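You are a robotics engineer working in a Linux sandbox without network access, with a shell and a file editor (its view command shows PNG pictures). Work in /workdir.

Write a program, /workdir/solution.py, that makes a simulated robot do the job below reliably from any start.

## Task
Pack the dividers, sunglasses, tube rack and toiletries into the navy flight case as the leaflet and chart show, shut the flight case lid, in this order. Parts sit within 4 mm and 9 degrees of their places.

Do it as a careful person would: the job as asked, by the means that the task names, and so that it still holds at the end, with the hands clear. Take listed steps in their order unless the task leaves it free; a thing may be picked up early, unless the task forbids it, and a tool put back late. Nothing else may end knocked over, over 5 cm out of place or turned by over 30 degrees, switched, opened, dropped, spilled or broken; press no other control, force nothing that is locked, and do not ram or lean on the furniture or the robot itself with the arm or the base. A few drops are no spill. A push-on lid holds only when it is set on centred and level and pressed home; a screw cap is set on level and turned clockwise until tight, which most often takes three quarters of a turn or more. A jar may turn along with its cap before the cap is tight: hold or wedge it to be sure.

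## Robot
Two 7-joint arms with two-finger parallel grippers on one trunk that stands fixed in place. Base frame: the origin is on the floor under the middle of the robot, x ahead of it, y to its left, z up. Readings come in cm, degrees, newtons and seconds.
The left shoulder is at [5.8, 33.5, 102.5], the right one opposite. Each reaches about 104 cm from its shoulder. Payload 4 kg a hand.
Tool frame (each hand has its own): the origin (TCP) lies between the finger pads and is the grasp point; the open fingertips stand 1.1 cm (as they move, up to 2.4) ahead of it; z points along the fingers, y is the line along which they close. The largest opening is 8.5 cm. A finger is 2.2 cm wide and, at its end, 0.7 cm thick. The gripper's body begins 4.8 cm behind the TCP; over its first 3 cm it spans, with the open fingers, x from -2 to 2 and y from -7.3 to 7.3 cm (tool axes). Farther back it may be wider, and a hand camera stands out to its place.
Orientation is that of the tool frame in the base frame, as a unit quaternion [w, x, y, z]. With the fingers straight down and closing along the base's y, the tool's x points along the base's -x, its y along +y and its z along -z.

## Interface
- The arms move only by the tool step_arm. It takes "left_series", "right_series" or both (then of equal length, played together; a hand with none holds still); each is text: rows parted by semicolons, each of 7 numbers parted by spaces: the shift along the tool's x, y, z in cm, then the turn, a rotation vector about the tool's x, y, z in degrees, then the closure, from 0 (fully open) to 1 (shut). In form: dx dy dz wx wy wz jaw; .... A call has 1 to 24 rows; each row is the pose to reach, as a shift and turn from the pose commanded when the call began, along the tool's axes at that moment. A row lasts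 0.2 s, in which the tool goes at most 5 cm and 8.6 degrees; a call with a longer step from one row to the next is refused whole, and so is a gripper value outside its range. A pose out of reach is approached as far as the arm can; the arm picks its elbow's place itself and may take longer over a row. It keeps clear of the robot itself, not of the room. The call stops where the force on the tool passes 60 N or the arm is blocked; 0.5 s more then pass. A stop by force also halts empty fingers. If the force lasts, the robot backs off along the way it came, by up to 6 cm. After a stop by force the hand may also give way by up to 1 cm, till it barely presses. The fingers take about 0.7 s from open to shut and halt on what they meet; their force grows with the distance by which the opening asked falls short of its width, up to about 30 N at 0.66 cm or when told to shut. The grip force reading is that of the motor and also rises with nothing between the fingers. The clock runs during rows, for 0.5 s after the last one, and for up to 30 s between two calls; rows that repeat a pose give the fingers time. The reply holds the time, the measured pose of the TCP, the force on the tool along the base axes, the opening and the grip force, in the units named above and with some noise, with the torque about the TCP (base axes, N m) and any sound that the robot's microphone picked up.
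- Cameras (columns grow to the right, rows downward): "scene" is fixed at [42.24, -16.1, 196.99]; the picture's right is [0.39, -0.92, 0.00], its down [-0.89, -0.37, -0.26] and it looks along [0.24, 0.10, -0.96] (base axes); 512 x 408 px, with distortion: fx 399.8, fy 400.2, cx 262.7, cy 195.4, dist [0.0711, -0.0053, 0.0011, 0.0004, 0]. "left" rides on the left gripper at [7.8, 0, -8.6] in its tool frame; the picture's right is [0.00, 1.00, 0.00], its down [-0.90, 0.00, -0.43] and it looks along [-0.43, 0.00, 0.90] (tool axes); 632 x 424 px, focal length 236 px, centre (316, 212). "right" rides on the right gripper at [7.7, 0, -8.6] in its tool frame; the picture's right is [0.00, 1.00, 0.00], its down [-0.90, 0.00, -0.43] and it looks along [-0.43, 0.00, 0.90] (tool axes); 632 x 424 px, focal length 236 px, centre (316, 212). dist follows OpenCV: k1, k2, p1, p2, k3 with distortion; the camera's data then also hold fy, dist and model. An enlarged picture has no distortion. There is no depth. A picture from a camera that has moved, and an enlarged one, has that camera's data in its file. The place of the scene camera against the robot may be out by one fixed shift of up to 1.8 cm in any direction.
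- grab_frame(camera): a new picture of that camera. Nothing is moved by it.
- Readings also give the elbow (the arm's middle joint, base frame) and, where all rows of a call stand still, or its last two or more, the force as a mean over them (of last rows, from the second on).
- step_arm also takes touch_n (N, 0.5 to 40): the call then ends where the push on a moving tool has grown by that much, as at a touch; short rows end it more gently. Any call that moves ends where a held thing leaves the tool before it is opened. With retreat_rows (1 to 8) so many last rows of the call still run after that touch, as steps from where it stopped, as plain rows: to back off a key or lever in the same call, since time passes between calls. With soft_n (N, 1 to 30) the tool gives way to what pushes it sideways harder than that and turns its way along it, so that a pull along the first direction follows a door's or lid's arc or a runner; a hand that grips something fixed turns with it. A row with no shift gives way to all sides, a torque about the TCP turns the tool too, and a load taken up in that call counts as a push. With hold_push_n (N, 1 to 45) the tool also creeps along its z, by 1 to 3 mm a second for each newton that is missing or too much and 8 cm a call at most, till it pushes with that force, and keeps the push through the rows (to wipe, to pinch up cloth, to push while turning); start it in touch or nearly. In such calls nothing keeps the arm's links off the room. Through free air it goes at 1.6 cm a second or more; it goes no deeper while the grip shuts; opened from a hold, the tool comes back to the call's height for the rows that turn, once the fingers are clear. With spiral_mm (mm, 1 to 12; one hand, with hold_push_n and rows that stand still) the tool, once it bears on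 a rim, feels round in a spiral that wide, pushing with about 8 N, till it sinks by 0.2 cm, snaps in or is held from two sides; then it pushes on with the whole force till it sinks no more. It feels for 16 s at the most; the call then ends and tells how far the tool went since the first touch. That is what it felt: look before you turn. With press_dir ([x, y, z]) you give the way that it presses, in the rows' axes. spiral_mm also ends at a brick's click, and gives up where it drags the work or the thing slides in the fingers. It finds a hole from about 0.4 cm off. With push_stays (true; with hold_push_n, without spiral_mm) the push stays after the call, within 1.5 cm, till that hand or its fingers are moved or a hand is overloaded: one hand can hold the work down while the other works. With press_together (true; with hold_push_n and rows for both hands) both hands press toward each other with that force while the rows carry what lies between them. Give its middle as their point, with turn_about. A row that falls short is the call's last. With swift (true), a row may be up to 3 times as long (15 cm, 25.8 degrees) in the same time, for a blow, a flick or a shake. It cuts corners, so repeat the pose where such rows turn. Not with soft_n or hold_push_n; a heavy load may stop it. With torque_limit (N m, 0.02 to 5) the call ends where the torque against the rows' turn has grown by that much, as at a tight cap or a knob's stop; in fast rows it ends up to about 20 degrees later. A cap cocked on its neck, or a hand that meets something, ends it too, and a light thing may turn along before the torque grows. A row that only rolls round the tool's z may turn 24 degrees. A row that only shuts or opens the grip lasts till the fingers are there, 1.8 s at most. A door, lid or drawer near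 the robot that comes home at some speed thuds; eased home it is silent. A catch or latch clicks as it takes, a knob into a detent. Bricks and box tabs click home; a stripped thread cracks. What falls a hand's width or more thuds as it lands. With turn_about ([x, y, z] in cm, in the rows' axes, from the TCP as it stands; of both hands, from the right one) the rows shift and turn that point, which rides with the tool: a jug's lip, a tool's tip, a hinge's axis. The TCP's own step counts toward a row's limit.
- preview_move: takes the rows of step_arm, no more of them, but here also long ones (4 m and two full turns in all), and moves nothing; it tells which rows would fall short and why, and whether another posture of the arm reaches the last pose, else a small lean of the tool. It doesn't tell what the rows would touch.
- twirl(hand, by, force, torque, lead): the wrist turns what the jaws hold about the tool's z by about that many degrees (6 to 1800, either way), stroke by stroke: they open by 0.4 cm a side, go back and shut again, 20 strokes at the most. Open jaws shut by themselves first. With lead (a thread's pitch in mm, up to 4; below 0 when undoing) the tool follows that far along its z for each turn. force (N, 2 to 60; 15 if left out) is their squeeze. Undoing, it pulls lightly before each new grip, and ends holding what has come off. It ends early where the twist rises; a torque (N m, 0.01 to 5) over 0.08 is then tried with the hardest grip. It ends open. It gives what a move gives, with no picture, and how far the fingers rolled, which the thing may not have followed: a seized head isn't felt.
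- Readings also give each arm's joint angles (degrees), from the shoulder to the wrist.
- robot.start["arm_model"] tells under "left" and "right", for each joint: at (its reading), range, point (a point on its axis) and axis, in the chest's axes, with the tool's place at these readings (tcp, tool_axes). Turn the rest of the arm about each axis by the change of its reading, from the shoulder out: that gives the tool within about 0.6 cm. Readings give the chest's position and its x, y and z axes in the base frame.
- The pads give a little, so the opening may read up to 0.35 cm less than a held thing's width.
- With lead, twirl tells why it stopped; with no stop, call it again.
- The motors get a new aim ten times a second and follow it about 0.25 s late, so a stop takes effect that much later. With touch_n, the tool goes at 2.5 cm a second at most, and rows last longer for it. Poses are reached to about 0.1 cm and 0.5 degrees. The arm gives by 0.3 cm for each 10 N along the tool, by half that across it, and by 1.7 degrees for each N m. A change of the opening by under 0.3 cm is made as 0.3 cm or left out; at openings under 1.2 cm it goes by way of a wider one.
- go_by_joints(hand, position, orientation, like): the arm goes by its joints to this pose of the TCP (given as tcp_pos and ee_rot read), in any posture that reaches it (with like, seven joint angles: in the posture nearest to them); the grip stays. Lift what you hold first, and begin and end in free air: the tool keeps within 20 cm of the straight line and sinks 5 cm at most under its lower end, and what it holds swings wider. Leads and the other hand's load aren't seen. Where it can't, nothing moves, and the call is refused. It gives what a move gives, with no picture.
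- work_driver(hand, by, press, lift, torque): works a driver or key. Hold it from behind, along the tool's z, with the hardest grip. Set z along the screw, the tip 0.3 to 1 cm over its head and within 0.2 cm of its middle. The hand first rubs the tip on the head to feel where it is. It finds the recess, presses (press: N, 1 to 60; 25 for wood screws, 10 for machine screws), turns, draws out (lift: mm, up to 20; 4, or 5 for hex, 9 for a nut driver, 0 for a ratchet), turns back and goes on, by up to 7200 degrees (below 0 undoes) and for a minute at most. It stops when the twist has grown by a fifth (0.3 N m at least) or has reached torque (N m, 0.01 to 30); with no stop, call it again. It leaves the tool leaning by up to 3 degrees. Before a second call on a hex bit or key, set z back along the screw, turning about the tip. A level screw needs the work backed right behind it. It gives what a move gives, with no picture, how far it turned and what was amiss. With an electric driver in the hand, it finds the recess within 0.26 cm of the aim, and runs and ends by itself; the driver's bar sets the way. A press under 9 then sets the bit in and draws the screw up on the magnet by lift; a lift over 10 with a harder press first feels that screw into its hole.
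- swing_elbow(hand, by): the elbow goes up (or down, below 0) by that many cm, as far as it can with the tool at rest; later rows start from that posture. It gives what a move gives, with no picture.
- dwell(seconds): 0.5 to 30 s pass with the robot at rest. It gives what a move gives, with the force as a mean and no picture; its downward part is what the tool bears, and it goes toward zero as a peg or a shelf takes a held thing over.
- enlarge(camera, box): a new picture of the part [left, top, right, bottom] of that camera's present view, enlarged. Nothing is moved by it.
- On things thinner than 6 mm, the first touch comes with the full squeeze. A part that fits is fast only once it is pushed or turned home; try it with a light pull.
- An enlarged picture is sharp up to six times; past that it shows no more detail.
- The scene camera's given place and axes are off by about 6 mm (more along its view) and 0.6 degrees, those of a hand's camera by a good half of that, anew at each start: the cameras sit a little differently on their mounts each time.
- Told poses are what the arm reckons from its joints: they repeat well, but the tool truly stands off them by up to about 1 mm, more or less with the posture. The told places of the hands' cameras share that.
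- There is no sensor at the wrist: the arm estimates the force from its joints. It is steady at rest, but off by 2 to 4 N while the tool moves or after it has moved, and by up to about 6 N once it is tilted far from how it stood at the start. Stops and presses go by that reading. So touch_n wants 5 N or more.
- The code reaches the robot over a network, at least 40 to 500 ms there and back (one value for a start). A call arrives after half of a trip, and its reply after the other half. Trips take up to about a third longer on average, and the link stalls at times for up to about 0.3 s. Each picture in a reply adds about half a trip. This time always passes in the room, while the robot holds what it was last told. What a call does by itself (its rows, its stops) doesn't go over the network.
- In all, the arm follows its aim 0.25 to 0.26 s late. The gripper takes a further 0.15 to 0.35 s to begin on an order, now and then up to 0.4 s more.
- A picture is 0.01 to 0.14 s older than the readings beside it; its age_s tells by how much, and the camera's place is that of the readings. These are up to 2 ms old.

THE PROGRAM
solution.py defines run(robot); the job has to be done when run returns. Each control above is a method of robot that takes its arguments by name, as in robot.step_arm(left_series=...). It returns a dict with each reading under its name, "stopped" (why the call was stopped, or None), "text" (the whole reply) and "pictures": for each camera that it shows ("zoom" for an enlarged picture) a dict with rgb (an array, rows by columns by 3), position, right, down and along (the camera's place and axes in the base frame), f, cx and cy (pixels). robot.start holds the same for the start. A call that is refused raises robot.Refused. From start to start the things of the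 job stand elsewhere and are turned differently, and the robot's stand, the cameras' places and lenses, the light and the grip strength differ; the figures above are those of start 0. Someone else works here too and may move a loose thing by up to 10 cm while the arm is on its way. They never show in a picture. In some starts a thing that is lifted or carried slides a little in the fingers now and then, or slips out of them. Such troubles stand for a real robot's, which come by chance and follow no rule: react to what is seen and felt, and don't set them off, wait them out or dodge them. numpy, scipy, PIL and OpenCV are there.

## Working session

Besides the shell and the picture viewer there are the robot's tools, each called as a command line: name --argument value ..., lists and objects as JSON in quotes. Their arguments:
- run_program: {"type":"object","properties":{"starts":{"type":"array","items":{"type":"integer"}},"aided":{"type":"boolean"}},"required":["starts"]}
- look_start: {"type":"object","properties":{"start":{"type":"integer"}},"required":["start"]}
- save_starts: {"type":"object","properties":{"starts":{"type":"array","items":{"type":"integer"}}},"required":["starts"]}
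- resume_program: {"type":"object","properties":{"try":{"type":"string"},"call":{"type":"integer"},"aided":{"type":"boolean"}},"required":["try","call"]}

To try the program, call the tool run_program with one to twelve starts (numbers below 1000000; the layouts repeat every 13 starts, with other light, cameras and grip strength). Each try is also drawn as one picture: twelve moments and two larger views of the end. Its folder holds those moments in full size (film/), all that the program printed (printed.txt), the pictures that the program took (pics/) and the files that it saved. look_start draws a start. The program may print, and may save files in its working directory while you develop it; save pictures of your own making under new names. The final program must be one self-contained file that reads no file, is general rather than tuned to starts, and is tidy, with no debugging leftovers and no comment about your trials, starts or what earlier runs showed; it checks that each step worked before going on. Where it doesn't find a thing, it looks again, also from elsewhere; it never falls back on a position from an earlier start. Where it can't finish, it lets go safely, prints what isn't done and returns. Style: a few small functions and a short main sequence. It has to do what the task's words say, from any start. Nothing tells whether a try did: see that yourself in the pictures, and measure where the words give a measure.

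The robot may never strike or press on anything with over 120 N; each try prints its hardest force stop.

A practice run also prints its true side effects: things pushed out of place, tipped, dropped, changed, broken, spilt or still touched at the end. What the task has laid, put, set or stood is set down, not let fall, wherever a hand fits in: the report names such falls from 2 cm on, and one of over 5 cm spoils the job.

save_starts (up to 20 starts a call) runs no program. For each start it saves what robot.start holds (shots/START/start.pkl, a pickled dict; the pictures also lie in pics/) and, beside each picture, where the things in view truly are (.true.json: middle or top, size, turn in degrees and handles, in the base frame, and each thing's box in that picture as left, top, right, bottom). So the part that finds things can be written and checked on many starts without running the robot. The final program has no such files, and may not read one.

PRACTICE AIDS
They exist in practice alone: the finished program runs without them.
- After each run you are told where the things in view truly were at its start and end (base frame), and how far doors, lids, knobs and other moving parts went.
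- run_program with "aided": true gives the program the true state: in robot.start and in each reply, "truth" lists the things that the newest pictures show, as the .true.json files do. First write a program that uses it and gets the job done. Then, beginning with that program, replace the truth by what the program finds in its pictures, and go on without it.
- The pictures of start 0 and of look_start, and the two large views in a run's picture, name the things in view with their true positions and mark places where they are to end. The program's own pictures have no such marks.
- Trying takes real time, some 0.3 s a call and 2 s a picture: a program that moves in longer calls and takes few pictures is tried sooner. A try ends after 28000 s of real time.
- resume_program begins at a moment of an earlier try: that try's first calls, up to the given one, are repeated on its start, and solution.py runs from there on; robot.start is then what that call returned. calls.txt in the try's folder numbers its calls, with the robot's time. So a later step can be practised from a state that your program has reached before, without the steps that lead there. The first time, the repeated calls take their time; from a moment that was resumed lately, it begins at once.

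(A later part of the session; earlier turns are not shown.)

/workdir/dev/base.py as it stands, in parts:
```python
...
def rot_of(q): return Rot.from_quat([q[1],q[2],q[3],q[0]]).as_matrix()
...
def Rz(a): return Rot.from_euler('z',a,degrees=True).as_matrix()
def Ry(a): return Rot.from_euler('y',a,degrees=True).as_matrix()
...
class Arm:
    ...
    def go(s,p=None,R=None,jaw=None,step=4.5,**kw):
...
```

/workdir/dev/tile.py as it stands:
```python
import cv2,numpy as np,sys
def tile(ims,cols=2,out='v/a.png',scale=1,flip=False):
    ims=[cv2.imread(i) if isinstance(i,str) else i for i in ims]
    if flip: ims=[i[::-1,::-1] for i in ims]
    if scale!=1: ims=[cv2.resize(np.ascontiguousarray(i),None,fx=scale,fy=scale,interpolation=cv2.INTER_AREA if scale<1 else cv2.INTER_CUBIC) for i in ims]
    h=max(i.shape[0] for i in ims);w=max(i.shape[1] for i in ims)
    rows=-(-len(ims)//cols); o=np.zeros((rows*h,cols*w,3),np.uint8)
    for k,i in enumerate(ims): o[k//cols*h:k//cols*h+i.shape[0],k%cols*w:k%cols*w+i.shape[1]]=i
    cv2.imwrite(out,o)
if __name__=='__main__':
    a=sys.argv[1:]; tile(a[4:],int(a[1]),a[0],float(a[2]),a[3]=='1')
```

```bash
cd /workdir; cat >> dev/base.py <<'EOF'
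CAM_R=np.array([[0,-.9026,-.4305],[1,0,0],[0,-.4305,.9026]]); CAM_P=np.array([7.75,0,-8.6])
def tool_R(tilt,az,roll):
    """tool z tilted from straight down toward azimuth az; tool x roughly toward azimuth roll"""
    return Rz(az)@Ry(-tilt)@Rz(roll-az)@np.diag([1.,-1,-1])
def cam_pose(p,R): return p+R@CAM_P,R@CAM_R
def reach(side,p,R):
    S=np.array([6,33 if side=='left' else -33,102.48]); W=p-30.95*R[:,2]; d=np.linalg.norm(W-S)
    if d>73.3 or d<26: return None
    n=(W-S)/d; a=(42.08**2-31.43**2+d*d)/(2*d); up=np.array([0,0,1.])-n*n[2]; up/=np.linalg.norm(up)
    E=S+n*a+up*np.sqrt(42.08**2-a*a); f=(W-E)/31.43
    j6=np.degrees(np.arccos(f@R[:,2])); ax=np.cross(f,R[:,2]); 
    j7=np.degrees(np.arctan2(np.cross(ax,-R[:,1])@R[:,2],ax@-R[:,1]))
    return d,j6,j7
def project(pic,X):
    d=np.asarray(X,float)-pic['position']; z=d@pic['along']
    return np.stack([pic['cx']+pic['f']*(d@pic['right'])/z,pic['cy']+pic['f']*(d@pic['down'])/z],-1)
class Shots:
    def __init__(s,robot): s.robot=robot; s.all=[]
    def keep(s,pic,side,name,arm):
        d={k:v for k,v in pic.items() if k!='rgb'}; d.update(side=side,name=name,file='s%03d.png'%len(s.all),reading={k:v for k,v in arm.last.items() if k.startswith(side)})
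        cv2.imwrite(d['file'],pic['rgb'][...,::-1]); s.all.append(d); pickle.dump(s.all,open('shots.pkl','wb'))
    def full(s,arm,name='full'):
        r=s.robot.grab_frame(camera=arm.side); s.pic=r['pictures'][arm.side]; s.keep(s.pic,arm.side,name,arm); s.truth=r.get('truth'); return r
    def at(s,arm,X,size,name):
        c=project(s.pic,X); dist=(np.array(X)-s.pic['position'])@s.pic['along']
        if dist<3 or not (20<c[0]<612 and 10<c[1]<400): return
        k=float(np.clip(424/(size*236/dist),1.3,6)); s.box(arm,c,k,name)
    def box(s,arm,c,k,name):
        w,h=632/k/2,424/k/2; c=[np.clip(c[0],w,632-w),np.clip(c[1],h,424-h)]
        r=s.robot.enlarge(camera=arm.side,box=[c[0]-w,c[1]-h,c[0]+w,c[1]+h]); s.keep(r['pictures']['zoom'],arm.side,name,arm)
EOF
cat > solution.py <<'EOF'
import sys; sys.path.insert(0,'/workdir/dev')
from base import *
def run(robot):
    L=Arm(robot,'left'); R=Arm(robot,'right'); S=Shots(robot)
    T={t['name']+str(i):t for i,t in enumerate(robot.start['truth'])}
    def visit(A,p,tilt,az,roll,things):
        Rm=tool_R(tilt,az,roll); print(A.side,p,tilt,az,roll,reach(A.side,np.array(p,float),Rm))
        r=A.go(p,Rm); r=A.go(); print([l for l in r['text'].split('\n') if 'reach' in l or l.startswith(A.side+'_joint')])
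        S.full(A)
        for n,X,size in things: S.at(A,X,size,n)
    case=[('case',[71,-1,76],26),('caseFL',[65,7,76],12),('caseFR',[65,-8,76],12),('caseBL',[76,7,76],12),('caseBR',[76,-8,76],12),('lid',[84,-1,90],26)]
    lt=case+[(n,t['centre'],15) for n,t in T.items() if 'sung' in n or 'div' in n]+[('tray',[70,27,74],26)]
    rt=case+[(n,t['centre'],20 if 'rack' in n else 11) for n,t in T.items() if not('sung' in n or 'div' in n)]+[('plug',[57,-19,76],8)]
    R.go([35,-45,115])
    visit(L,[55,12,100],0,0,170,lt)
    visit(L,[62,8,100],15,-30,90,lt)
    visit(L,[68,12,103],25,-20,0,lt)
    visit(L,[66,-5,103],30,-50,-70,lt)
    visit(L,[72,28,100],25,0,-60,lt)
    visit(L,[70,36,92],20,0,30,lt)
    visit(L,[64,28,90],15,0,150,lt)
    L.go([40,35,112],tool_R(0,0,120))
    visit(R,[55,-22,98],0,0,-170,rt)
    visit(R,[62,-12,100],15,30,-90,rt)
    visit(R,[68,-10,103],25,20,0,rt)
    visit(R,[66,3,103],30,50,70,rt)
    visit(R,[70,-28,98],25,0,60,rt)
    visit(R,[64,-44,94],20,0,-30,rt)
    visit(R,[55,-40,94],20,0,-150,rt)
EOF
```

```text
(no output)
```

run_program --starts '[10]' --aided true

```text
start 10: the program ran to its end; ended at 78 s after 160 calls; force stops 0; side effects: none; picture: runs/005_start10/film.png
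truly, at the start (base frame, cm): tan divider middle [52.1, 30.5, 76.1], turned 61.0 degrees; tan divider middle [60.2, 27.0, 76.1], turned -90.0 degrees; tan divider middle [54.8, 8.9, 75.5], turned 90.0 degrees; folded white sunglasses middle [71.8, 41.4, 76.5], turned -12.0 degrees; folded green sunglasses middle [70.3, 24.4, 77.1], turned 95.0 degrees; folded yellow sunglasses middle [89.9, 22.1, 76.5], turned 55.0 degrees; cream tube rack middle [73.7, -24.6, 76.0], turned -90.0 degrees; sun cream tube middle [68.5, -42.3, 78.4], turned 26.0 degrees; night cream tube middle [55.9, -32.2, 78.1], turned 52.0 degrees; foot cream tube middle [66.4, -48.8, 78.4], turned -140.0 degrees; face wash tube middle [84.7, -40.0, 78.1], turned -136.0 degrees; hand gel bottle middle [85.5, -47.2, 77.7], turned -166.0 degrees; perfume roller middle [72.3, -50.3, 77.6], turned 46.0 degrees; eye drop bottle middle [58.9, -27.0, 77.0], turned -164.0 degrees; mint tin middle [75.4, -36.7, 75.3], turned -5.0 degrees; earplug pot middle [57.3, -39.0, 75.5], turned 125.0 degrees
truly, at the end (base frame, cm): tan divider middle [52.1, 30.5, 76.1], turned 61.0 degrees; tan divider middle [60.2, 27.0, 76.1], turned -90.0 degrees; tan divider middle [54.8, 8.9, 75.5], turned 90.0 degrees; folded white sunglasses middle [71.8, 41.4, 76.5], turned -12.0 degrees; folded green sunglasses middle [70.3, 24.4, 77.1], turned 95.0 degrees; folded yellow sunglasses middle [89.9, 22.1, 76.5], turned 55.0 degrees; cream tube rack middle [73.7, -24.6, 76.0], turned -90.0 degrees; sun cream tube middle [68.5, -42.3, 78.4], turned 26.0 degrees; night cream tube middle [55.9, -32.2, 78.1], turned 52.0 degrees; foot cream tube middle [66.4, -48.8, 78.4], turned -140.0 degrees; face wash tube middle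 [84.7, -40.0, 78.1], turned -136.0 degrees; hand gel bottle middle [85.5, -47.2, 77.7], turned -166.0 degrees; perfume roller middle [72.3, -50.3, 77.6], turned 46.0 degrees; eye drop bottle middle [58.9, -27.0, 77.0], turned -164.0 degrees; mint tin middle [75.4, -36.7, 75.3], turned -5.0 degrees; earplug pot middle [57.3, -39.0, 75.5], turned 125.0 degrees
0 90 (np.float64(59.996151161768715), np.float64(60.62639635325124), np.float64(-112.40402879957979))
['left_joint angles: [-5.7, 69.3, -107.0, 69.8, 83.6, 105.9, 175.5]']
left [68, 12, 103] 25 -20 0 (np.float64(59.66860218137555), np.float64(51.39433268650907), np.float64(-17.997634720243486))
['left_joint angles: [-4.7, 71.9, -111.8, 70.4, 88.1, 109.5, 175.2]']
left [66, -5, 103] 30 -50 -70 (np.float64(62.73314167931398), np.float64(51.66090381499915), np.float64(48.49874761752481))
['left_joint angles: [-4.7, 71.9, -111.8, 70.4, 88.1, 109.5, 175.2]']
left [72, 28, 100] 25 0 -60 (np.float64(58.98609270396689), np.float64(47.48339011829907), np.float64(53.015264857149845))
['left_joint angles: [29.8, 66.6, -112.1, 30.1, 90.5, 96.2, 175.5]']
left [70, 36, 92] 20 0 30 (np.float64(56.640939441235986), np.float64(42.15119185912842), np.float64(-25.76458660542178))
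['left_joint angles: [44.4, 64.8, -104.1, 1.9, 91.8, 90.4, 145.8]']
left [64, 28, 90] 15 0 150 (np.float64(53.17190491561036), np.float64(41.92015796760213), np.float64(-157.16286852326155))
['left_joint angles: [43.7, 65.0, -109.9, 1.2, 96.9, 89.4, 132.1]']
right [55, -22, 98] 0 0 -170 (np.float64(56.76848509516525), np.float64(70.92694521272702), np.float64(-177.34744349944202))
['right_joint angles: [154.6, -46.0, 108.0, 81.2, 43.5, 83.7, 144.2]']
right [62, -12, 100] 15 30 -90 (np.float64(58.716096191840734), np.float64(59.35038500905344), np.float64(107.80523626374195))
['right_joint angles: [166.8, -78.0, 57.6, 79.1, 92.3, 117.3, 175.3]']
right [68, -10, 103] 25 20 0 (np.float64(60.253195303011296), np.float64(52.0552739258232), np.float64(20.544168147777928))
['right_joint angles: [165.6, -76.3, 60.4, 79.4, 89.7, 114.7, 175.1]']
right [66, 3, 103] 30 50 70 (np.float64(61.92628856944315), np.float64(51.06529253223208), np.float64(-51.06820377324665))
['right_joint angles: [165.6, -76.3, 60.4, 79.4, 89.7, 114.7, 175.1]']
right [70, -28, 98] 25 0 60 (np.float64(56.332924380413075), np.float64(42.35338428858103), np.float64(-52.31568270123691))
['right_joint angles: [175.4, -60.4, 85.5, 65.3, 65.1, 88.5, 175.4]']
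right [64, -44, 94] 20 0 -30 (np.float64(52.854860216163765), np.float64(40.86313914142136), np.float64(12.560130595102803))
['right_joint angles: [175.3, -55.2, 95.4, 65.2, 56.1, 82.0, 175.2]']
right [55, -40, 94] 20 0 -150 (np.float64(44.149469649328076), np.float64(33.13384717838107), np.float64(134.8830850436813))
['right_joint angles: [175.4, -55.1, 95.6, 64.7, 55.8, 82.0, 173.6]']
```

```bash
cd /workdir; cat >> dev/base.py <<'EOF'
FLIP=np.diag([1.,-1,-1])
def split(side,p,R):
    z=R[:,2]; ax=np.cross([0,0,-1.],z); ang=np.arctan2(np.linalg.norm(ax),-z[2]); sw=ax/(np.linalg.norm(ax)+1e-12)*ang
    T=Rot.from_rotvec(-sw).as_matrix()@R; roll=np.degrees(np.arctan2(T[1,0],T[0,0]))
    W=p-30.95*z; az=np.degrees(np.arctan2(W[1]-(33 if side=='left' else -33),W[0]-6))
    return sw,(roll-az+180)%360-180+az
def go(s,p=None,R=None,jaw=None,step=4.5,**kw):
    p=s.p if p is None else np.array(p,float); R=s.R if R is None else R
    if jaw is not None: s.jaw=jaw
    s0,r0=split(s.side,s.p,s.R); s1,r1=split(s.side,p,R)
    n=int(max(1,np.ceil(np.linalg.norm(p-s.p)/step),np.ceil((np.degrees(np.linalg.norm(s1-s0))+abs(r1-r0))/8)))
    path=[(s.p+(p-s.p)*t,Rot.from_rotvec(s0+(s1-s0)*t).as_matrix()@Rz(r0+(r1-r0)*t)@FLIP) for t in np.arange(1,n+1)/n]
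    for i in range(0,n,20):
        rows=';'.join(' '.join('%.4f'%v for v in [*(s.R.T@(q-s.p)),*Rot.from_matrix(s.R.T@M).as_rotvec(degrees=True),s.jaw]) for q,M in path[i:i+20])
        r=s.robot.step_arm(**{s.side+'_series':rows},**kw); s.last=r
        s.p,s.R=path[i:i+20][-1]
        if r['stopped'] or 'out of reach' in r['text']:
            print('STOP',r['stopped'],[l for l in r['text'].split('\n') if 'reach' in l]); s.p=np.array(r[s.side+'_tcp_pos']); s.R=rot_of(r[s.side+'_ee_rot']); return r
    return r
Arm.go=go
EOF
sed -i 's/visit(L,\[55,12,100\],0,0,170,lt)/visit(L,[55,12,100],0,0,-170,lt)/; s/visit(L,\[62,8,100\],15,-30,90,lt)/visit(L,[62,8,100],15,-30,-100,lt)/; s/visit(L,\[66,-5,103\],30,-50,-70,lt)/visit(L,[68,-5,103],30,-50,70,lt)/; s/visit(L,\[64,28,90\],15,0,150,lt)/visit(L,[64,28,90],15,0,140,lt)/; s/visit(R,\[55,-22,98\],0,0,-170,rt)/visit(R,[55,-22,98],0,0,170,rt)/; s/visit(R,\[62,-12,100\],15,30,-90,rt)/visit(R,[62,-12,100],15,30,100,rt)/; s/visit(R,\[66,3,103\],30,50,70,rt)/visit(R,[68,3,103],30,50,-70,rt)/; s/L.go(\[40,35,112\],tool_R(0,0,120))/L.go([45,45,105],tool_R(10,0,20))/' solution.py
```

```text
(no output)
```

run_program --starts '[10]' --aided true

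```text
start 10: the program ran to its end; ended at 133 s after 219 calls; force stops 0; side effects: none; picture: runs/006_start10/film.png
truly, at the start (base frame, cm): tan divider middle [52.1, 30.5, 76.1], turned 61.0 degrees; tan divider middle [60.2, 27.0, 76.1], turned -90.0 degrees; tan divider middle [54.8, 8.9, 75.5], turned 90.0 degrees; folded white sunglasses middle [71.8, 41.4, 76.5], turned -12.0 degrees; folded green sunglasses middle [70.3, 24.4, 77.1], turned 95.0 degrees; folded yellow sunglasses middle [89.9, 22.1, 76.5], turned 55.0 degrees; cream tube rack middle [73.7, -24.6, 76.0], turned -90.0 degrees; sun cream tube middle [68.5, -42.3, 78.4], turned 26.0 degrees; night cream tube middle [55.9, -32.2, 78.1], turned 52.0 degrees; foot cream tube middle [66.4, -48.8, 78.4], turned -140.0 degrees; face wash tube middle [84.7, -40.0, 78.1], turned -136.0 degrees; hand gel bottle middle [85.5, -47.2, 77.7], turned -166.0 degrees; perfume roller middle [72.3, -50.3, 77.6], turned 46.0 degrees; eye drop bottle middle [58.9, -27.0, 77.0], turned -164.0 degrees; mint tin middle [75.4, -36.7, 75.3], turned -5.0 degrees; earplug pot middle [57.3, -39.0, 75.5], turned 125.0 degrees
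truly, at the end (base frame, cm): tan divider middle [52.1, 30.5, 76.1], turned 61.0 degrees; tan divider middle [60.2, 27.0, 76.1], turned -90.0 degrees; tan divider middle [54.8, 8.9, 75.5], turned 90.0 degrees; folded white sunglasses middle [71.8, 41.4, 76.5], turned -12.0 degrees; folded green sunglasses middle [70.3, 24.4, 77.1], turned 95.0 degrees; folded yellow sunglasses middle [89.9, 22.1, 76.5], turned 55.0 degrees; cream tube rack middle [73.7, -24.6, 76.0], turned -90.0 degrees; sun cream tube middle [68.5, -42.3, 78.4], turned 26.0 degrees; night cream tube middle [55.9, -32.2, 78.1], turned 52.0 degrees; foot cream tube middle [66.4, -48.8, 78.4], turned -140.0 degrees; face wash tube middle [84.7, -40.0, 78.1], turned -136.0 degrees; hand gel bottle middle [85.5, -47.2, 77.7], turned -166.0 degrees; perfume roller middle [72.3, -50.3, 77.6], turned 46.0 degrees; lip balm stick middle [94.2, -8.5, 77.2], turned 136.0 degrees; eye drop bottle middle [58.9, -27.0, 77.0], turned -164.0 degrees; mint tin middle [75.4, -36.7, 75.3], turned -5.0 degrees
44.7]']
left [62, 8, 100] 15 -30 -100 (np.float64(59.996151161768715), np.float64(60.62639635325125), np.float64(77.5959712004202))
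['left_joint angles: [28.6, 33.0, 9.9, 71.7, -8.6, 61.1, 82.2]']
left [68, 12, 103] 25 -20 0 (np.float64(59.66860218137555), np.float64(51.39433268650907), np.float64(-17.997634720243486))
['left_joint angles: [37.4, 33.4, 34.3, 73.4, -26.5, 54.8, -0.7]']
left [68, -5, 103] 30 -50 70 (np.float64(64.34017805319849), np.float64(54.137376870534005), np.float64(-91.12162610396527))
['left_joint angles: [44.9, 43.6, 41.4, 59.8, -48.3, 63.0, -74.0]']
left [72, 28, 100] 25 0 -60 (np.float64(58.98609270396689), np.float64(47.48339011829907), np.float64(53.015264857149845))
['left_joint angles: [17.7, 34.1, 22.2, 75.0, -15.5, 48.3, 65.9]']
left [70, 36, 92] 20 0 30 (np.float64(56.640939441235986), np.float64(42.15119185912842), np.float64(-25.76458660542178))
['left_joint angles: [18.1, 41.3, 38.6, 81.3, -37.5, 48.7, -0.1]']
left [64, 28, 90] 15 0 140 (np.float64(53.17190491561036), np.float64(41.920157967602144), np.float64(-147.16286852326155))
['left_joint angles: [40.8, 47.8, 64.4, 89.9, -53.8, 58.9, -104.9]']
right [55, -22, 98] 0 0 170 (np.float64(56.76848509516525), np.float64(70.92694521272702), np.float64(-157.34744349944205))
['right_joint angles: [0.7, 30.8, -19.5, 79.4, 10.4, 71.7, 148.9]']
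right [62, -12, 100] 15 30 100 (np.float64(58.716096191840734), np.float64(59.350385009053454), np.float64(-82.19476373625804))
['right_joint angles: [16.7, 31.1, -3.7, 74.9, -1.1, 59.2, 80.9]']
right [68, -10, 103] 25 20 0 (np.float64(60.253195303011296), np.float64(52.0552739258232), np.float64(20.544168147777928))
['right_joint angles: [32.2, 32.8, 21.3, 71.5, -16.0, 53.2, -9.6]']
right [68, 3, 103] 30 50 -70 (np.float64(63.55373051950883), np.float64(53.454545630802414), np.float64(88.64242332290725))
['right_joint angles: [37.8, 40.1, 27.7, 62.0, -38.3, 58.6, -75.9]']
right [70, -28, 98] 25 0 60 (np.float64(56.332924380413075), np.float64(42.35338428858103), np.float64(-52.31568270123691))
['right_joint angles: [9.5, 31.8, 6.7, 81.2, -2.4, 42.2, 56.8]']
right [64, -44, 94] 20 0 -30 (np.float64(52.854860216163765), np.float64(40.86313914142136), np.float64(12.560130595102803))
['right_joint angles: [2.5, 31.5, 24.7, 90.2, -27.1, 43.8, 4.0]']
right [55, -40, 94] 20 0 -150 (np.float64(44.149469649328076), np.float64(33.13384717838107), np.float64(134.8830850436813))
['right_joint angles: [30.5, 26.8, 57.4, 109.4, -44.5, 43.7, -99.9]']
```

```bash
cd /workdir; cat > dev/data.py <<'EOF'
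import pickle,cv2,numpy as np
def load(run,img=True):
    S=pickle.load(open(f'/workdir/runs/{run}/shots.pkl','rb'))
    for s in S:
        s['path']=f'/workdir/runs/{run}/'+s['file']
        if img: s['rgb']=cv2.imread(s['path'])[...,::-1].copy()
    return S
EOF
cd dev; python3 -c "
from data import *; from tile import tile
S=load('006_start10',False)
F=[s['path'] for s in S if s['name']=='full']
tile(F[:7],3,'../v/a.png',0.8); tile(F[7:],3,'../v/b.png',0.8)
for i,s in enumerate(S): print(i,s['name'],end='; ')
"
```

```text
0 full; 1 case; 2 caseFL; 3 caseFR; 4 caseBL; 5 caseBR; 6 lid; 7 tan divider0; 8 tan divider1; 9 tan divider2; 10 folded white sunglasses3; 11 folded green sunglasses4; 12 folded yellow sunglasses5; 13 tray; 14 full; 15 case; 16 caseFL; 17 caseFR; 18 caseBL; 19 caseBR; 20 lid; 21 tan divider0; 22 tan divider1; 23 tan divider2; 24 folded white sunglasses3; 25 folded green sunglasses4; 26 folded yellow sunglasses5; 27 tray; 28 full; 29 case; 30 caseFL; 31 caseFR; 32 caseBL; 33 caseBR; 34 lid; 35 tan divider0; 36 tan divider1; 37 tan divider2; 38 folded white sunglasses3; 39 folded green sunglasses4; 40 folded yellow sunglasses5; 41 tray; 42 full; 43 case; 44 caseFR; 45 caseBR; 46 lid; 47 full; 48 caseFL; 49 caseBL; 50 tan divider0; 51 tan divider1; 52 folded white sunglasses3; 53 folded green sunglasses4; 54 folded yellow sunglasses5; 55 tray; 56 full; 57 case; 58 caseFL; 59 caseFR; 60 caseBL; 61 caseBR; 62 tan divider0; 63 tan divider1; 64 tan divider2; 65 folded white sunglasses3; 66 folded green sunglasses4; 67 folded yellow sunglasses5; 68 tray; 69 full; 70 case; 71 caseFL; 72 caseFR; 73 caseBL; 74 caseBR; 75 tan divider1; 76 tan divider2; 77 folded white sunglasses3; 78 folded green sunglasses4; 79 folded yellow sunglasses5; 80 tray; 81 full; 82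 case; 83 caseFL; 84 caseFR; 85 caseBL; 86 caseBR; 87 lid; 88 cream tube rack6; 89 sun cream tube7; 90 night cream tube8; 91 foot cream tube9; 92 face wash tube10; 93 hand gel bottle11; 94 perfume roller12; 95 eye drop bottle13; 96 mint tin14; 97 earplug pot15; 98 plug; 99 full; 100 case; 101 caseFL; 102 caseFR; 103 caseBL; 104 caseBR; 105 lid; 106 cream tube rack6; 107 sun cream tube7; 108 night cream tube8; 109 foot cream tube9; 110 face wash tube10; 111 hand gel bottle11; 112 perfume roller12; 113 eye drop bottle13; 114 mint tin14; 115 earplug pot15; 116 plug; 117 full; 118 case; 119 caseFL; 120 caseFR; 121 caseBL; 122 caseBR; 123 lid; 124 cream tube rack6; 125 sun cream tube7; 126 night cream tube8; 127 face wash tube10; 128 eye drop bottle13; 129 mint tin14; 130 earplug pot15; 131 plug; 132 full; 133 case; 134 caseFL; 135 caseBL; 136 lid; 137 full; 138 caseFR; 139 caseBR; 140 cream tube rack6; 141 sun cream tube7; 142 night cream tube8; 143 foot cream tube9; 144 face wash tube10; 145 hand gel bottle11; 146 perfume roller12; 147 eye drop bottle13; 148 mint tin14; 149 earplug pot15; 150 plug; 151 full; 152 case; 153 caseFL; 154 caseFR; 155 caseBL; 156 caseBR; 157 cream tube rack6; 158 sun cream tube7; 159 night cream tube8; 160 foot cream tube9; 161 face wash tube10; 162 hand gel bottle11; 163 perfume roller12; 164 eye drop bottle13; 165 mint tin14; 166 earplug pot15; 167 plug; 168 full; 169 case; 170 caseFL; 171 caseFR; 172 caseBL; 173 caseBR; 174 cream tube rack6; 175 sun cream tube7; 176 night cream tube8; 177 foot cream tube9; 178 face wash tube10; 179 hand gel bottle11; 180 perfume roller12; 181 eye drop bottle13; 182 mint tin14; 183 earplug pot15; 184 plug; 
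```

View /workdir/v/a.png

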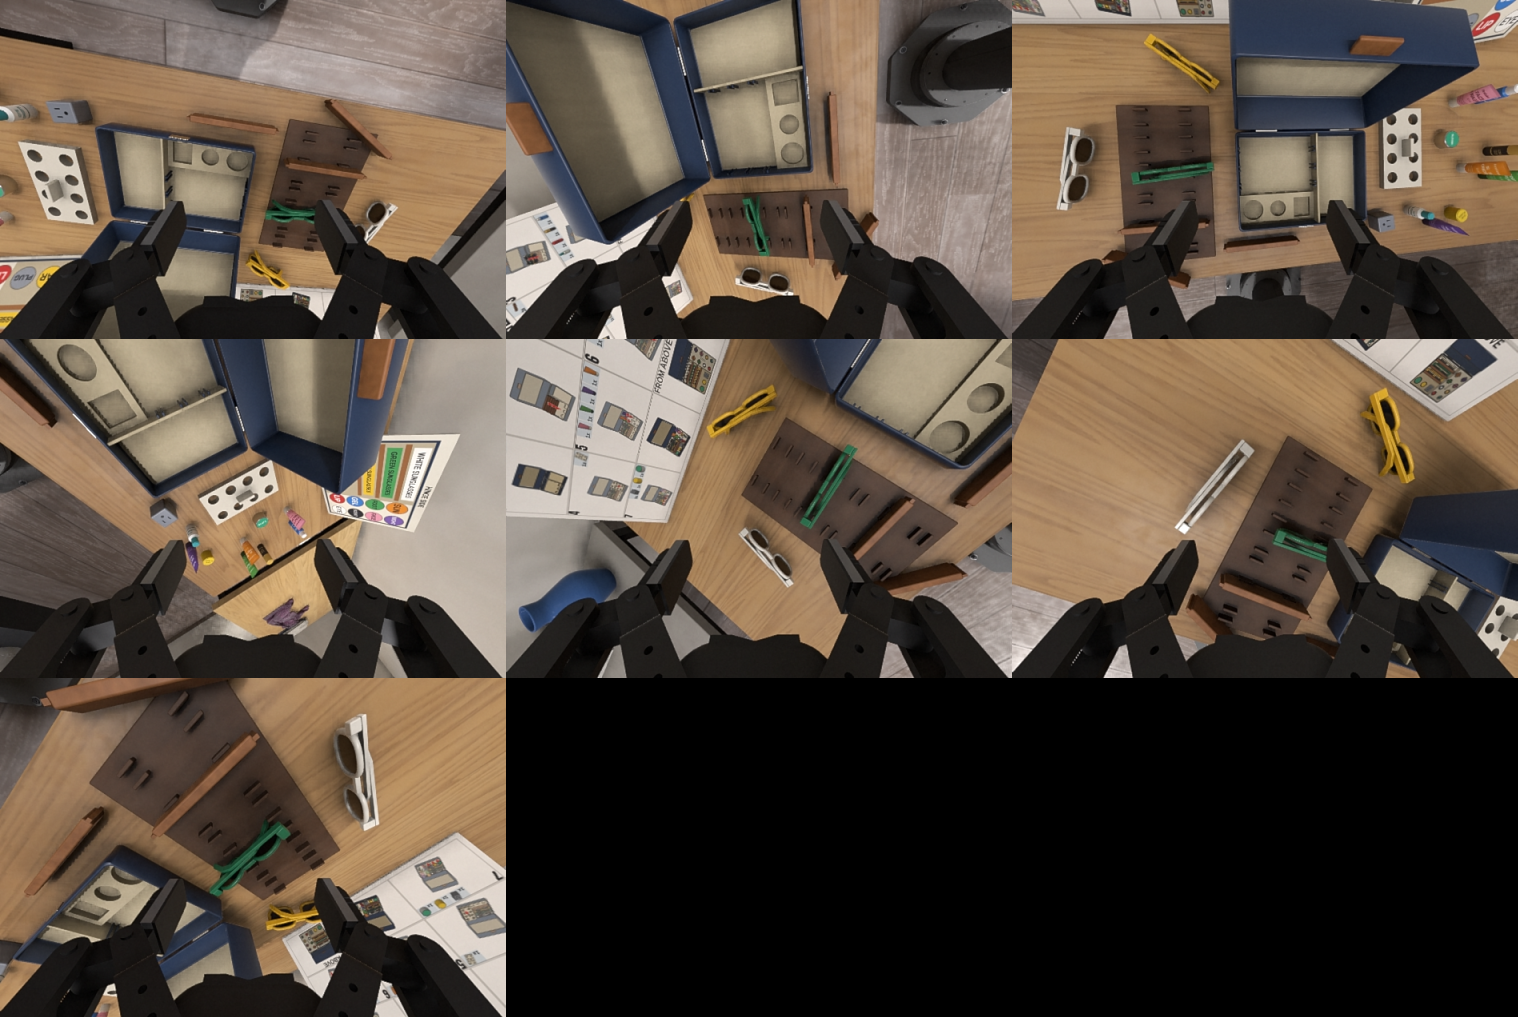

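View /workdir/v/b.png

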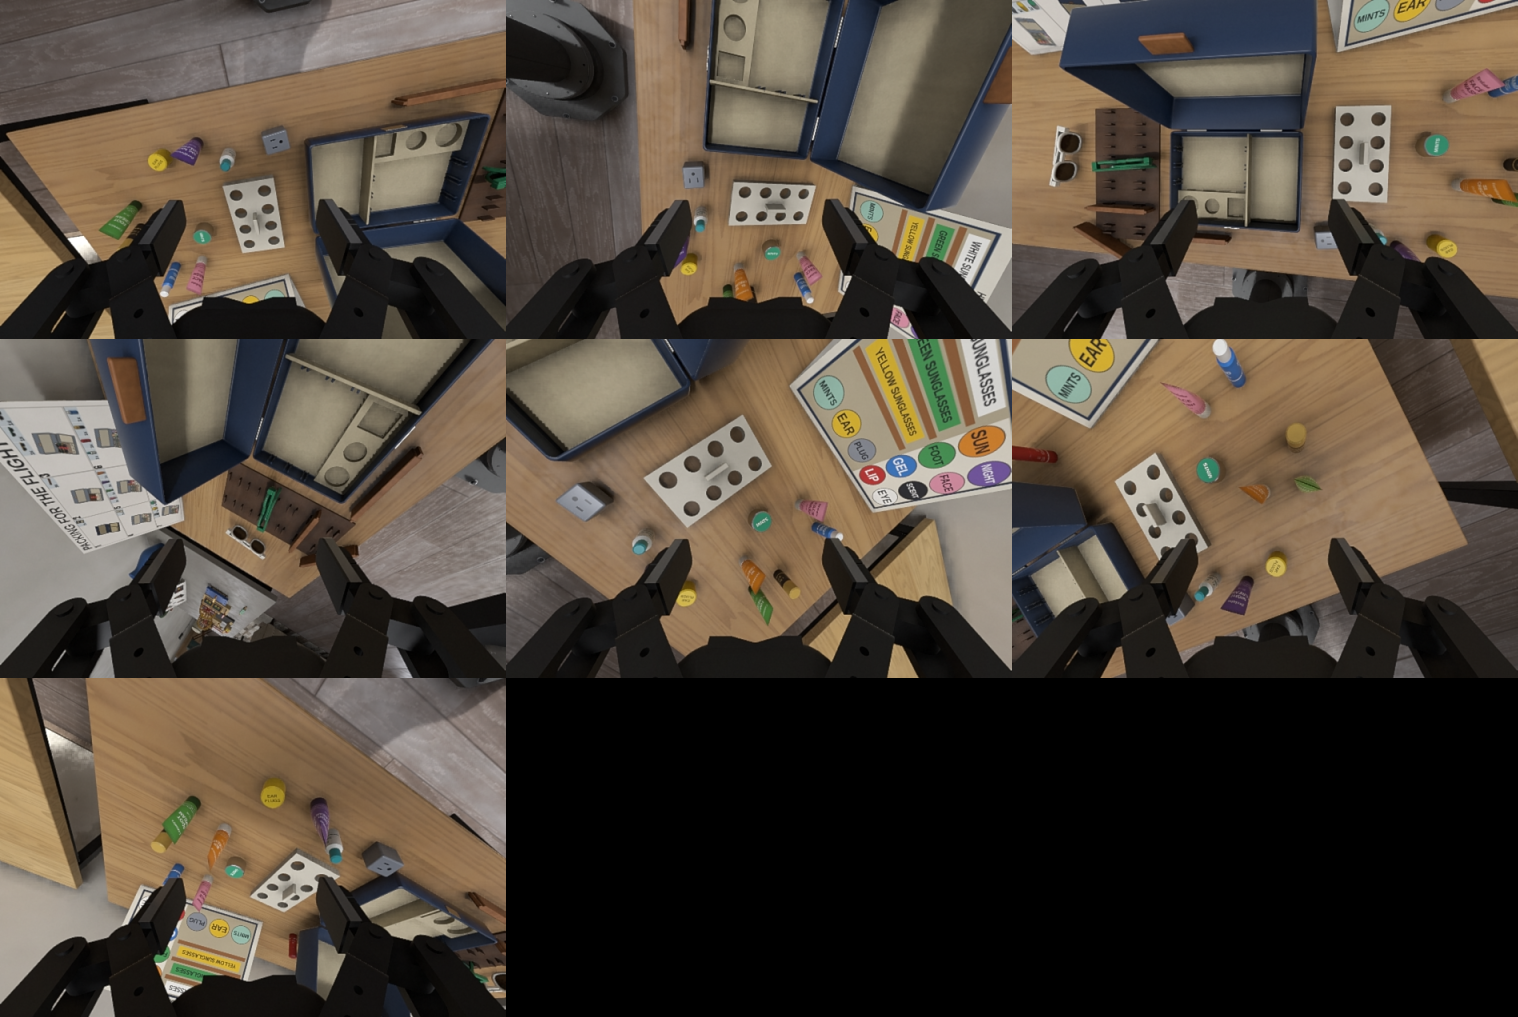

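```bash
cd /workdir/dev; python3 -c "
from data import *; from tile import tile
S=load('006_start10',False)
tile([S[i]['path'] for i in (38,53,65,67,77,78)],2,'../v/a.png',1)
tile([S[i]['path'] for i in (159,160,161,175,178,179,180,181,164)],3,'../v/b.png',0.8)
"
```

```text
(no output)
```

View /workdir/v/a.png

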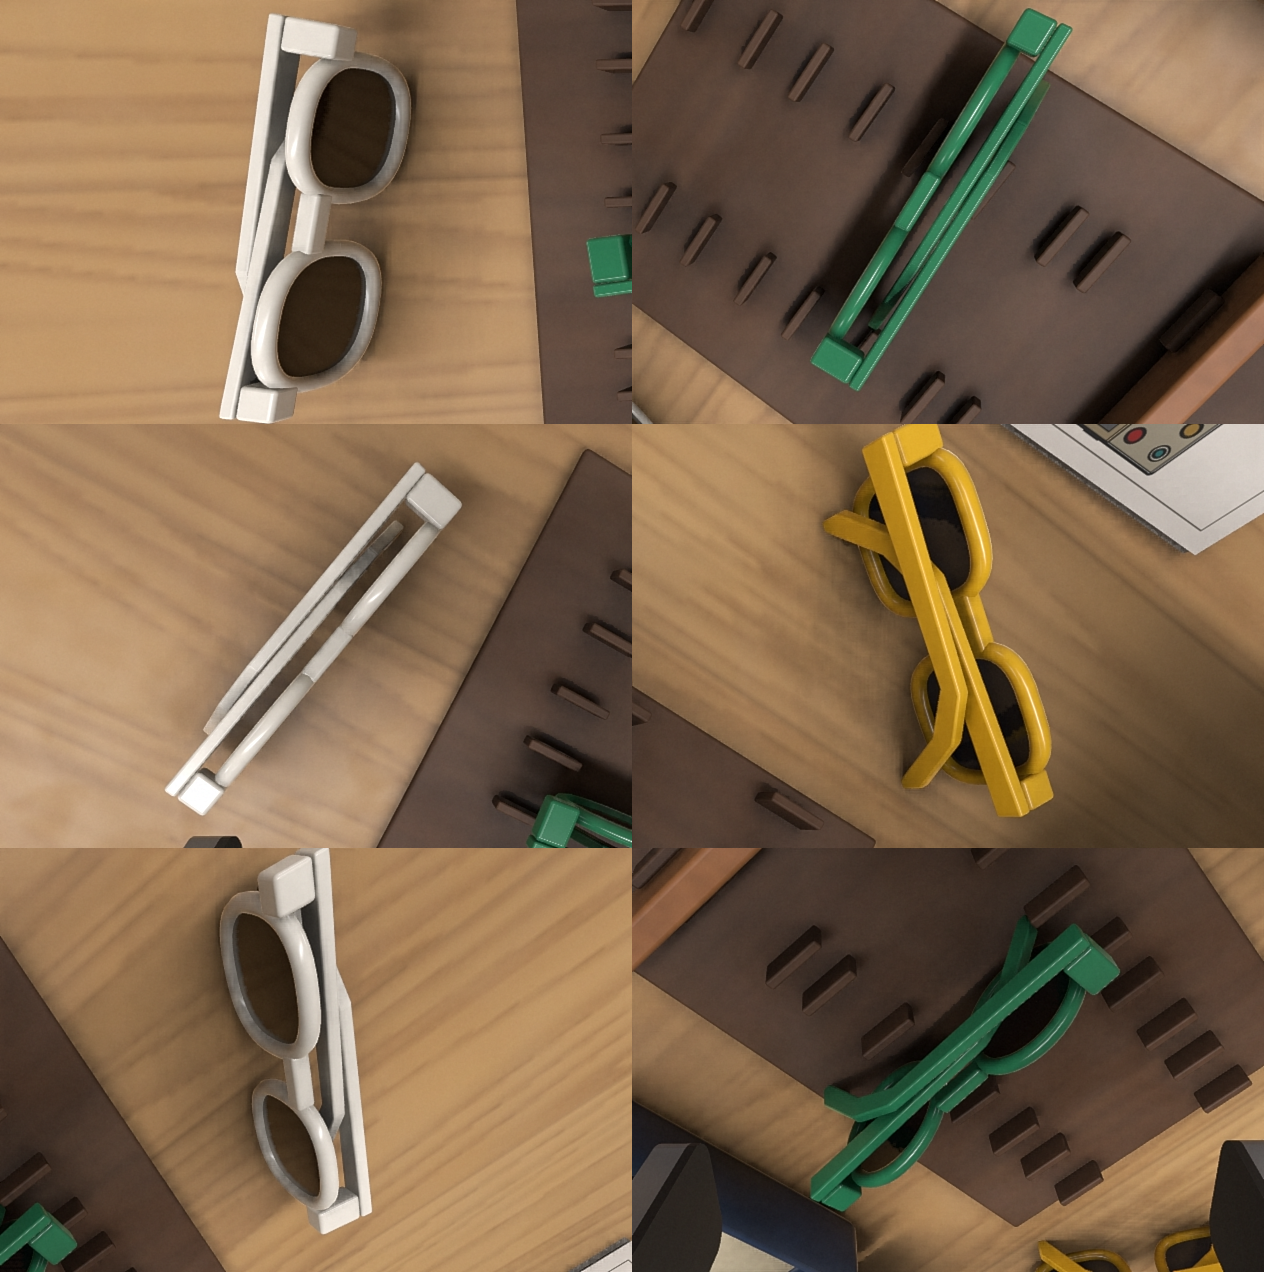

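View /workdir/v/b.png

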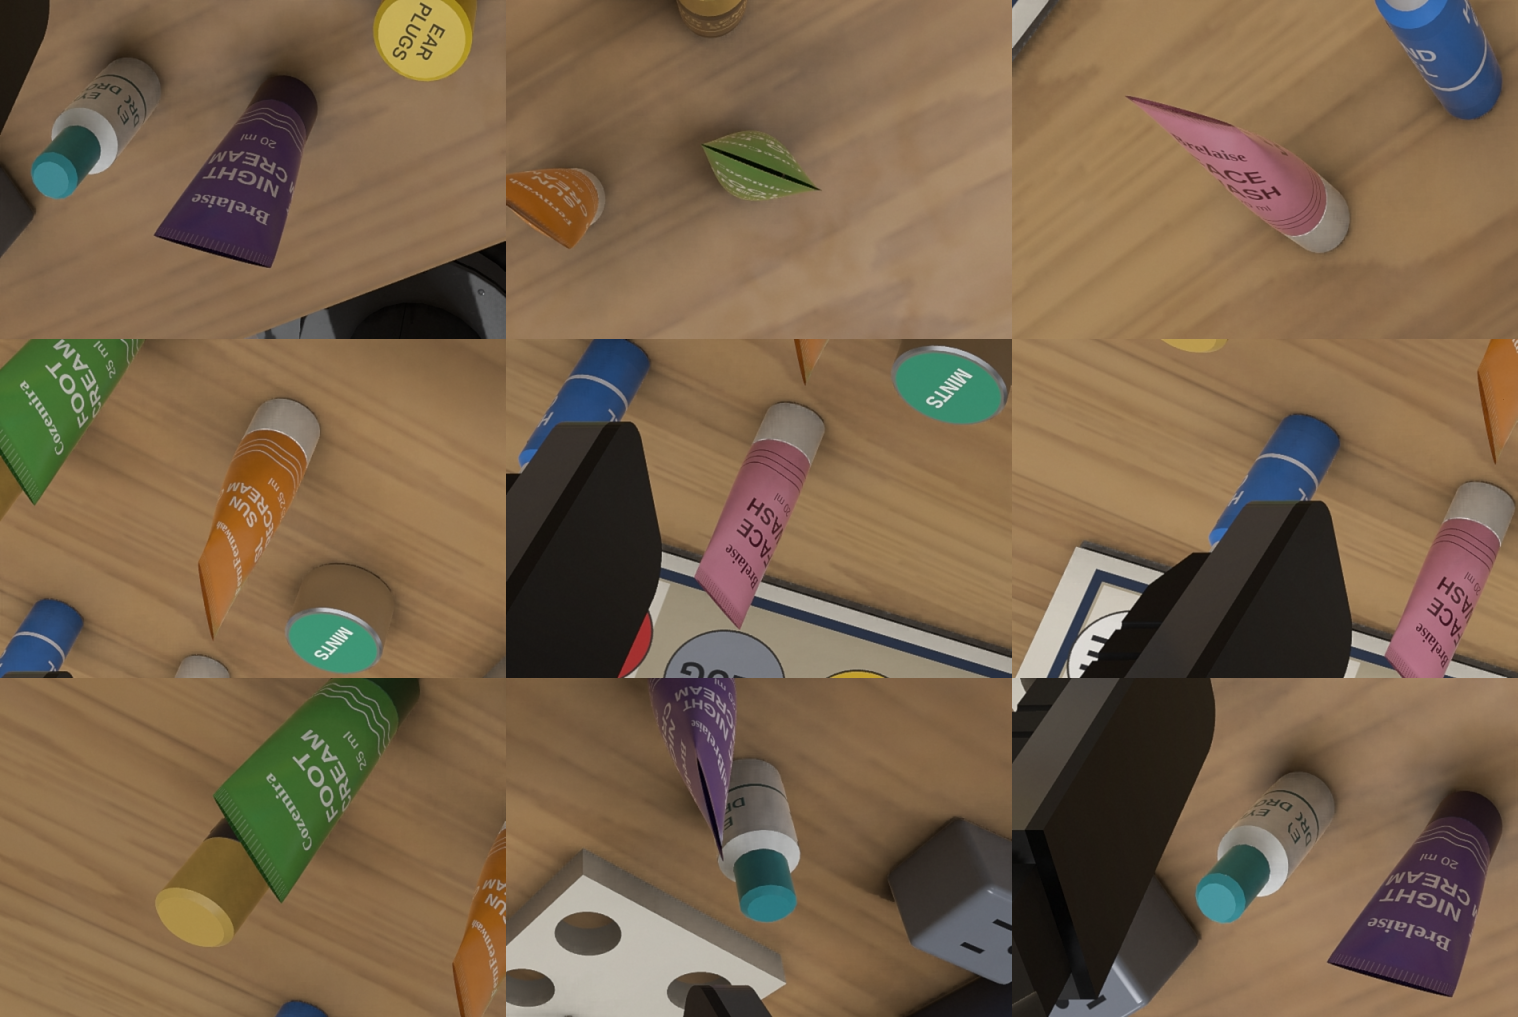

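```bash
cd /workdir/dev; python3 -c "
import pickle,numpy as np,cv2
from base import *
from tile import tile
np.set_printoptions(precision=3,suppress=True)
ims=[]
for s in range(13):
    d=pickle.load(open(f'../shots/{s}/start.pkl','rb'))
    for side in ('left','right'):
        p=d['pictures'][side]; R=rot_of(d[side+'_ee_rot']); t=np.array(d[side+'_tcp_pos'])
        C=np.stack([p['right'],p['down'],p['along']],1)
        print(s,side,R.T@(p['position']-t),Rot.from_matrix(CAM_R.T@R.T@C).as_rotvec(degrees=True),d[side+'_width'])
    if s<6: ims.append(cv2.resize(np.clip(d['pictures']['left']['rgb'][230:,100:532,::-1]*2.,0,255).astype(np.uint8),None,fx=1.7,fy=1.7))
tile(ims,2,'../v/a.png')
"
```

```text
0 left [ 7.763  0.096 -8.536] [ 0.074 -0.003  0.003] 8.52
0 right [ 7.66   0.032 -8.66 ] [ 0.023 -0.031 -0.   ] 8.52
1 left [ 7.63   0.085 -8.51 ] [-0.026  0.069 -0.006] 8.53
1 right [ 7.603  0.045 -8.695] [0.076 0.071 0.064] 8.53
2 left [ 7.593 -0.052 -8.515] [-0.001  0.09   0.049] 8.51
2 right [ 7.67 -0.04 -8.64] [0.02  0.039 0.066] 8.51
3 left [ 7.71  -0.025 -8.51 ] [ 0.013  0.087 -0.113] 8.52
3 right [ 7.68 -0.01 -8.64] [-0.02   0.055 -0.03 ] 8.52
4 left [ 7.6   0.07 -8.55] [ 0.02   0.085 -0.005] 8.51
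4 right [ 7.61 -0.01 -8.67] [ 0.005  0.108 -0.027] 8.51
5 left [ 7.623  0.042 -8.565] [ 0.076  0.014 -0.059] 8.53
5 right [ 7.68   0.015 -8.65 ] [-0.013 -0.052 -0.069] 8.53
6 left [ 7.69  -0.095 -8.54 ] [ 0.12   0.04  -0.036] 8.53
6 right [ 7.7  -0.07 -8.67] [0.102 0.01  0.011] 8.53
7 left [ 7.633  0.105 -8.565] [-0.065 -0.015  0.123] 8.53
7 right [ 7.64  0.04 -8.64] [-0.095 -0.043  0.149] 8.53
8 left [ 7.75 -0.05 -8.53] [ 0.062 -0.064 -0.066] 8.51
8 right [ 7.723 -0.005 -8.666] [ 0.097 -0.044  0.009] 8.51
9 left [ 7.65  -0.041 -8.56 ] [ 0.05  -0.149 -0.083] 8.53
9 right [ 7.68 -0.04 -8.65] [ 0.072 -0.151  0.021] 8.53
10 left [ 7.7  -0.06 -8.52] [ 0.026  0.036 -0.015] 8.53
10 right [ 7.71 -0.07 -8.65] [ 0.038  0.059 -0.034] 8.53
11 left [ 7.75 -0.07 -8.52] [0.023 0.143 0.086] 8.52
11 right [ 7.73  -0.055 -8.63 ] [0.018 0.177 0.063] 8.52
12 left [ 7.62  -0.025 -8.55 ] [ 0.056 -0.003  0.074] 8.53
12 right [ 7.62  0.   -8.66] [0.    0.006 0.161] 8.53
```

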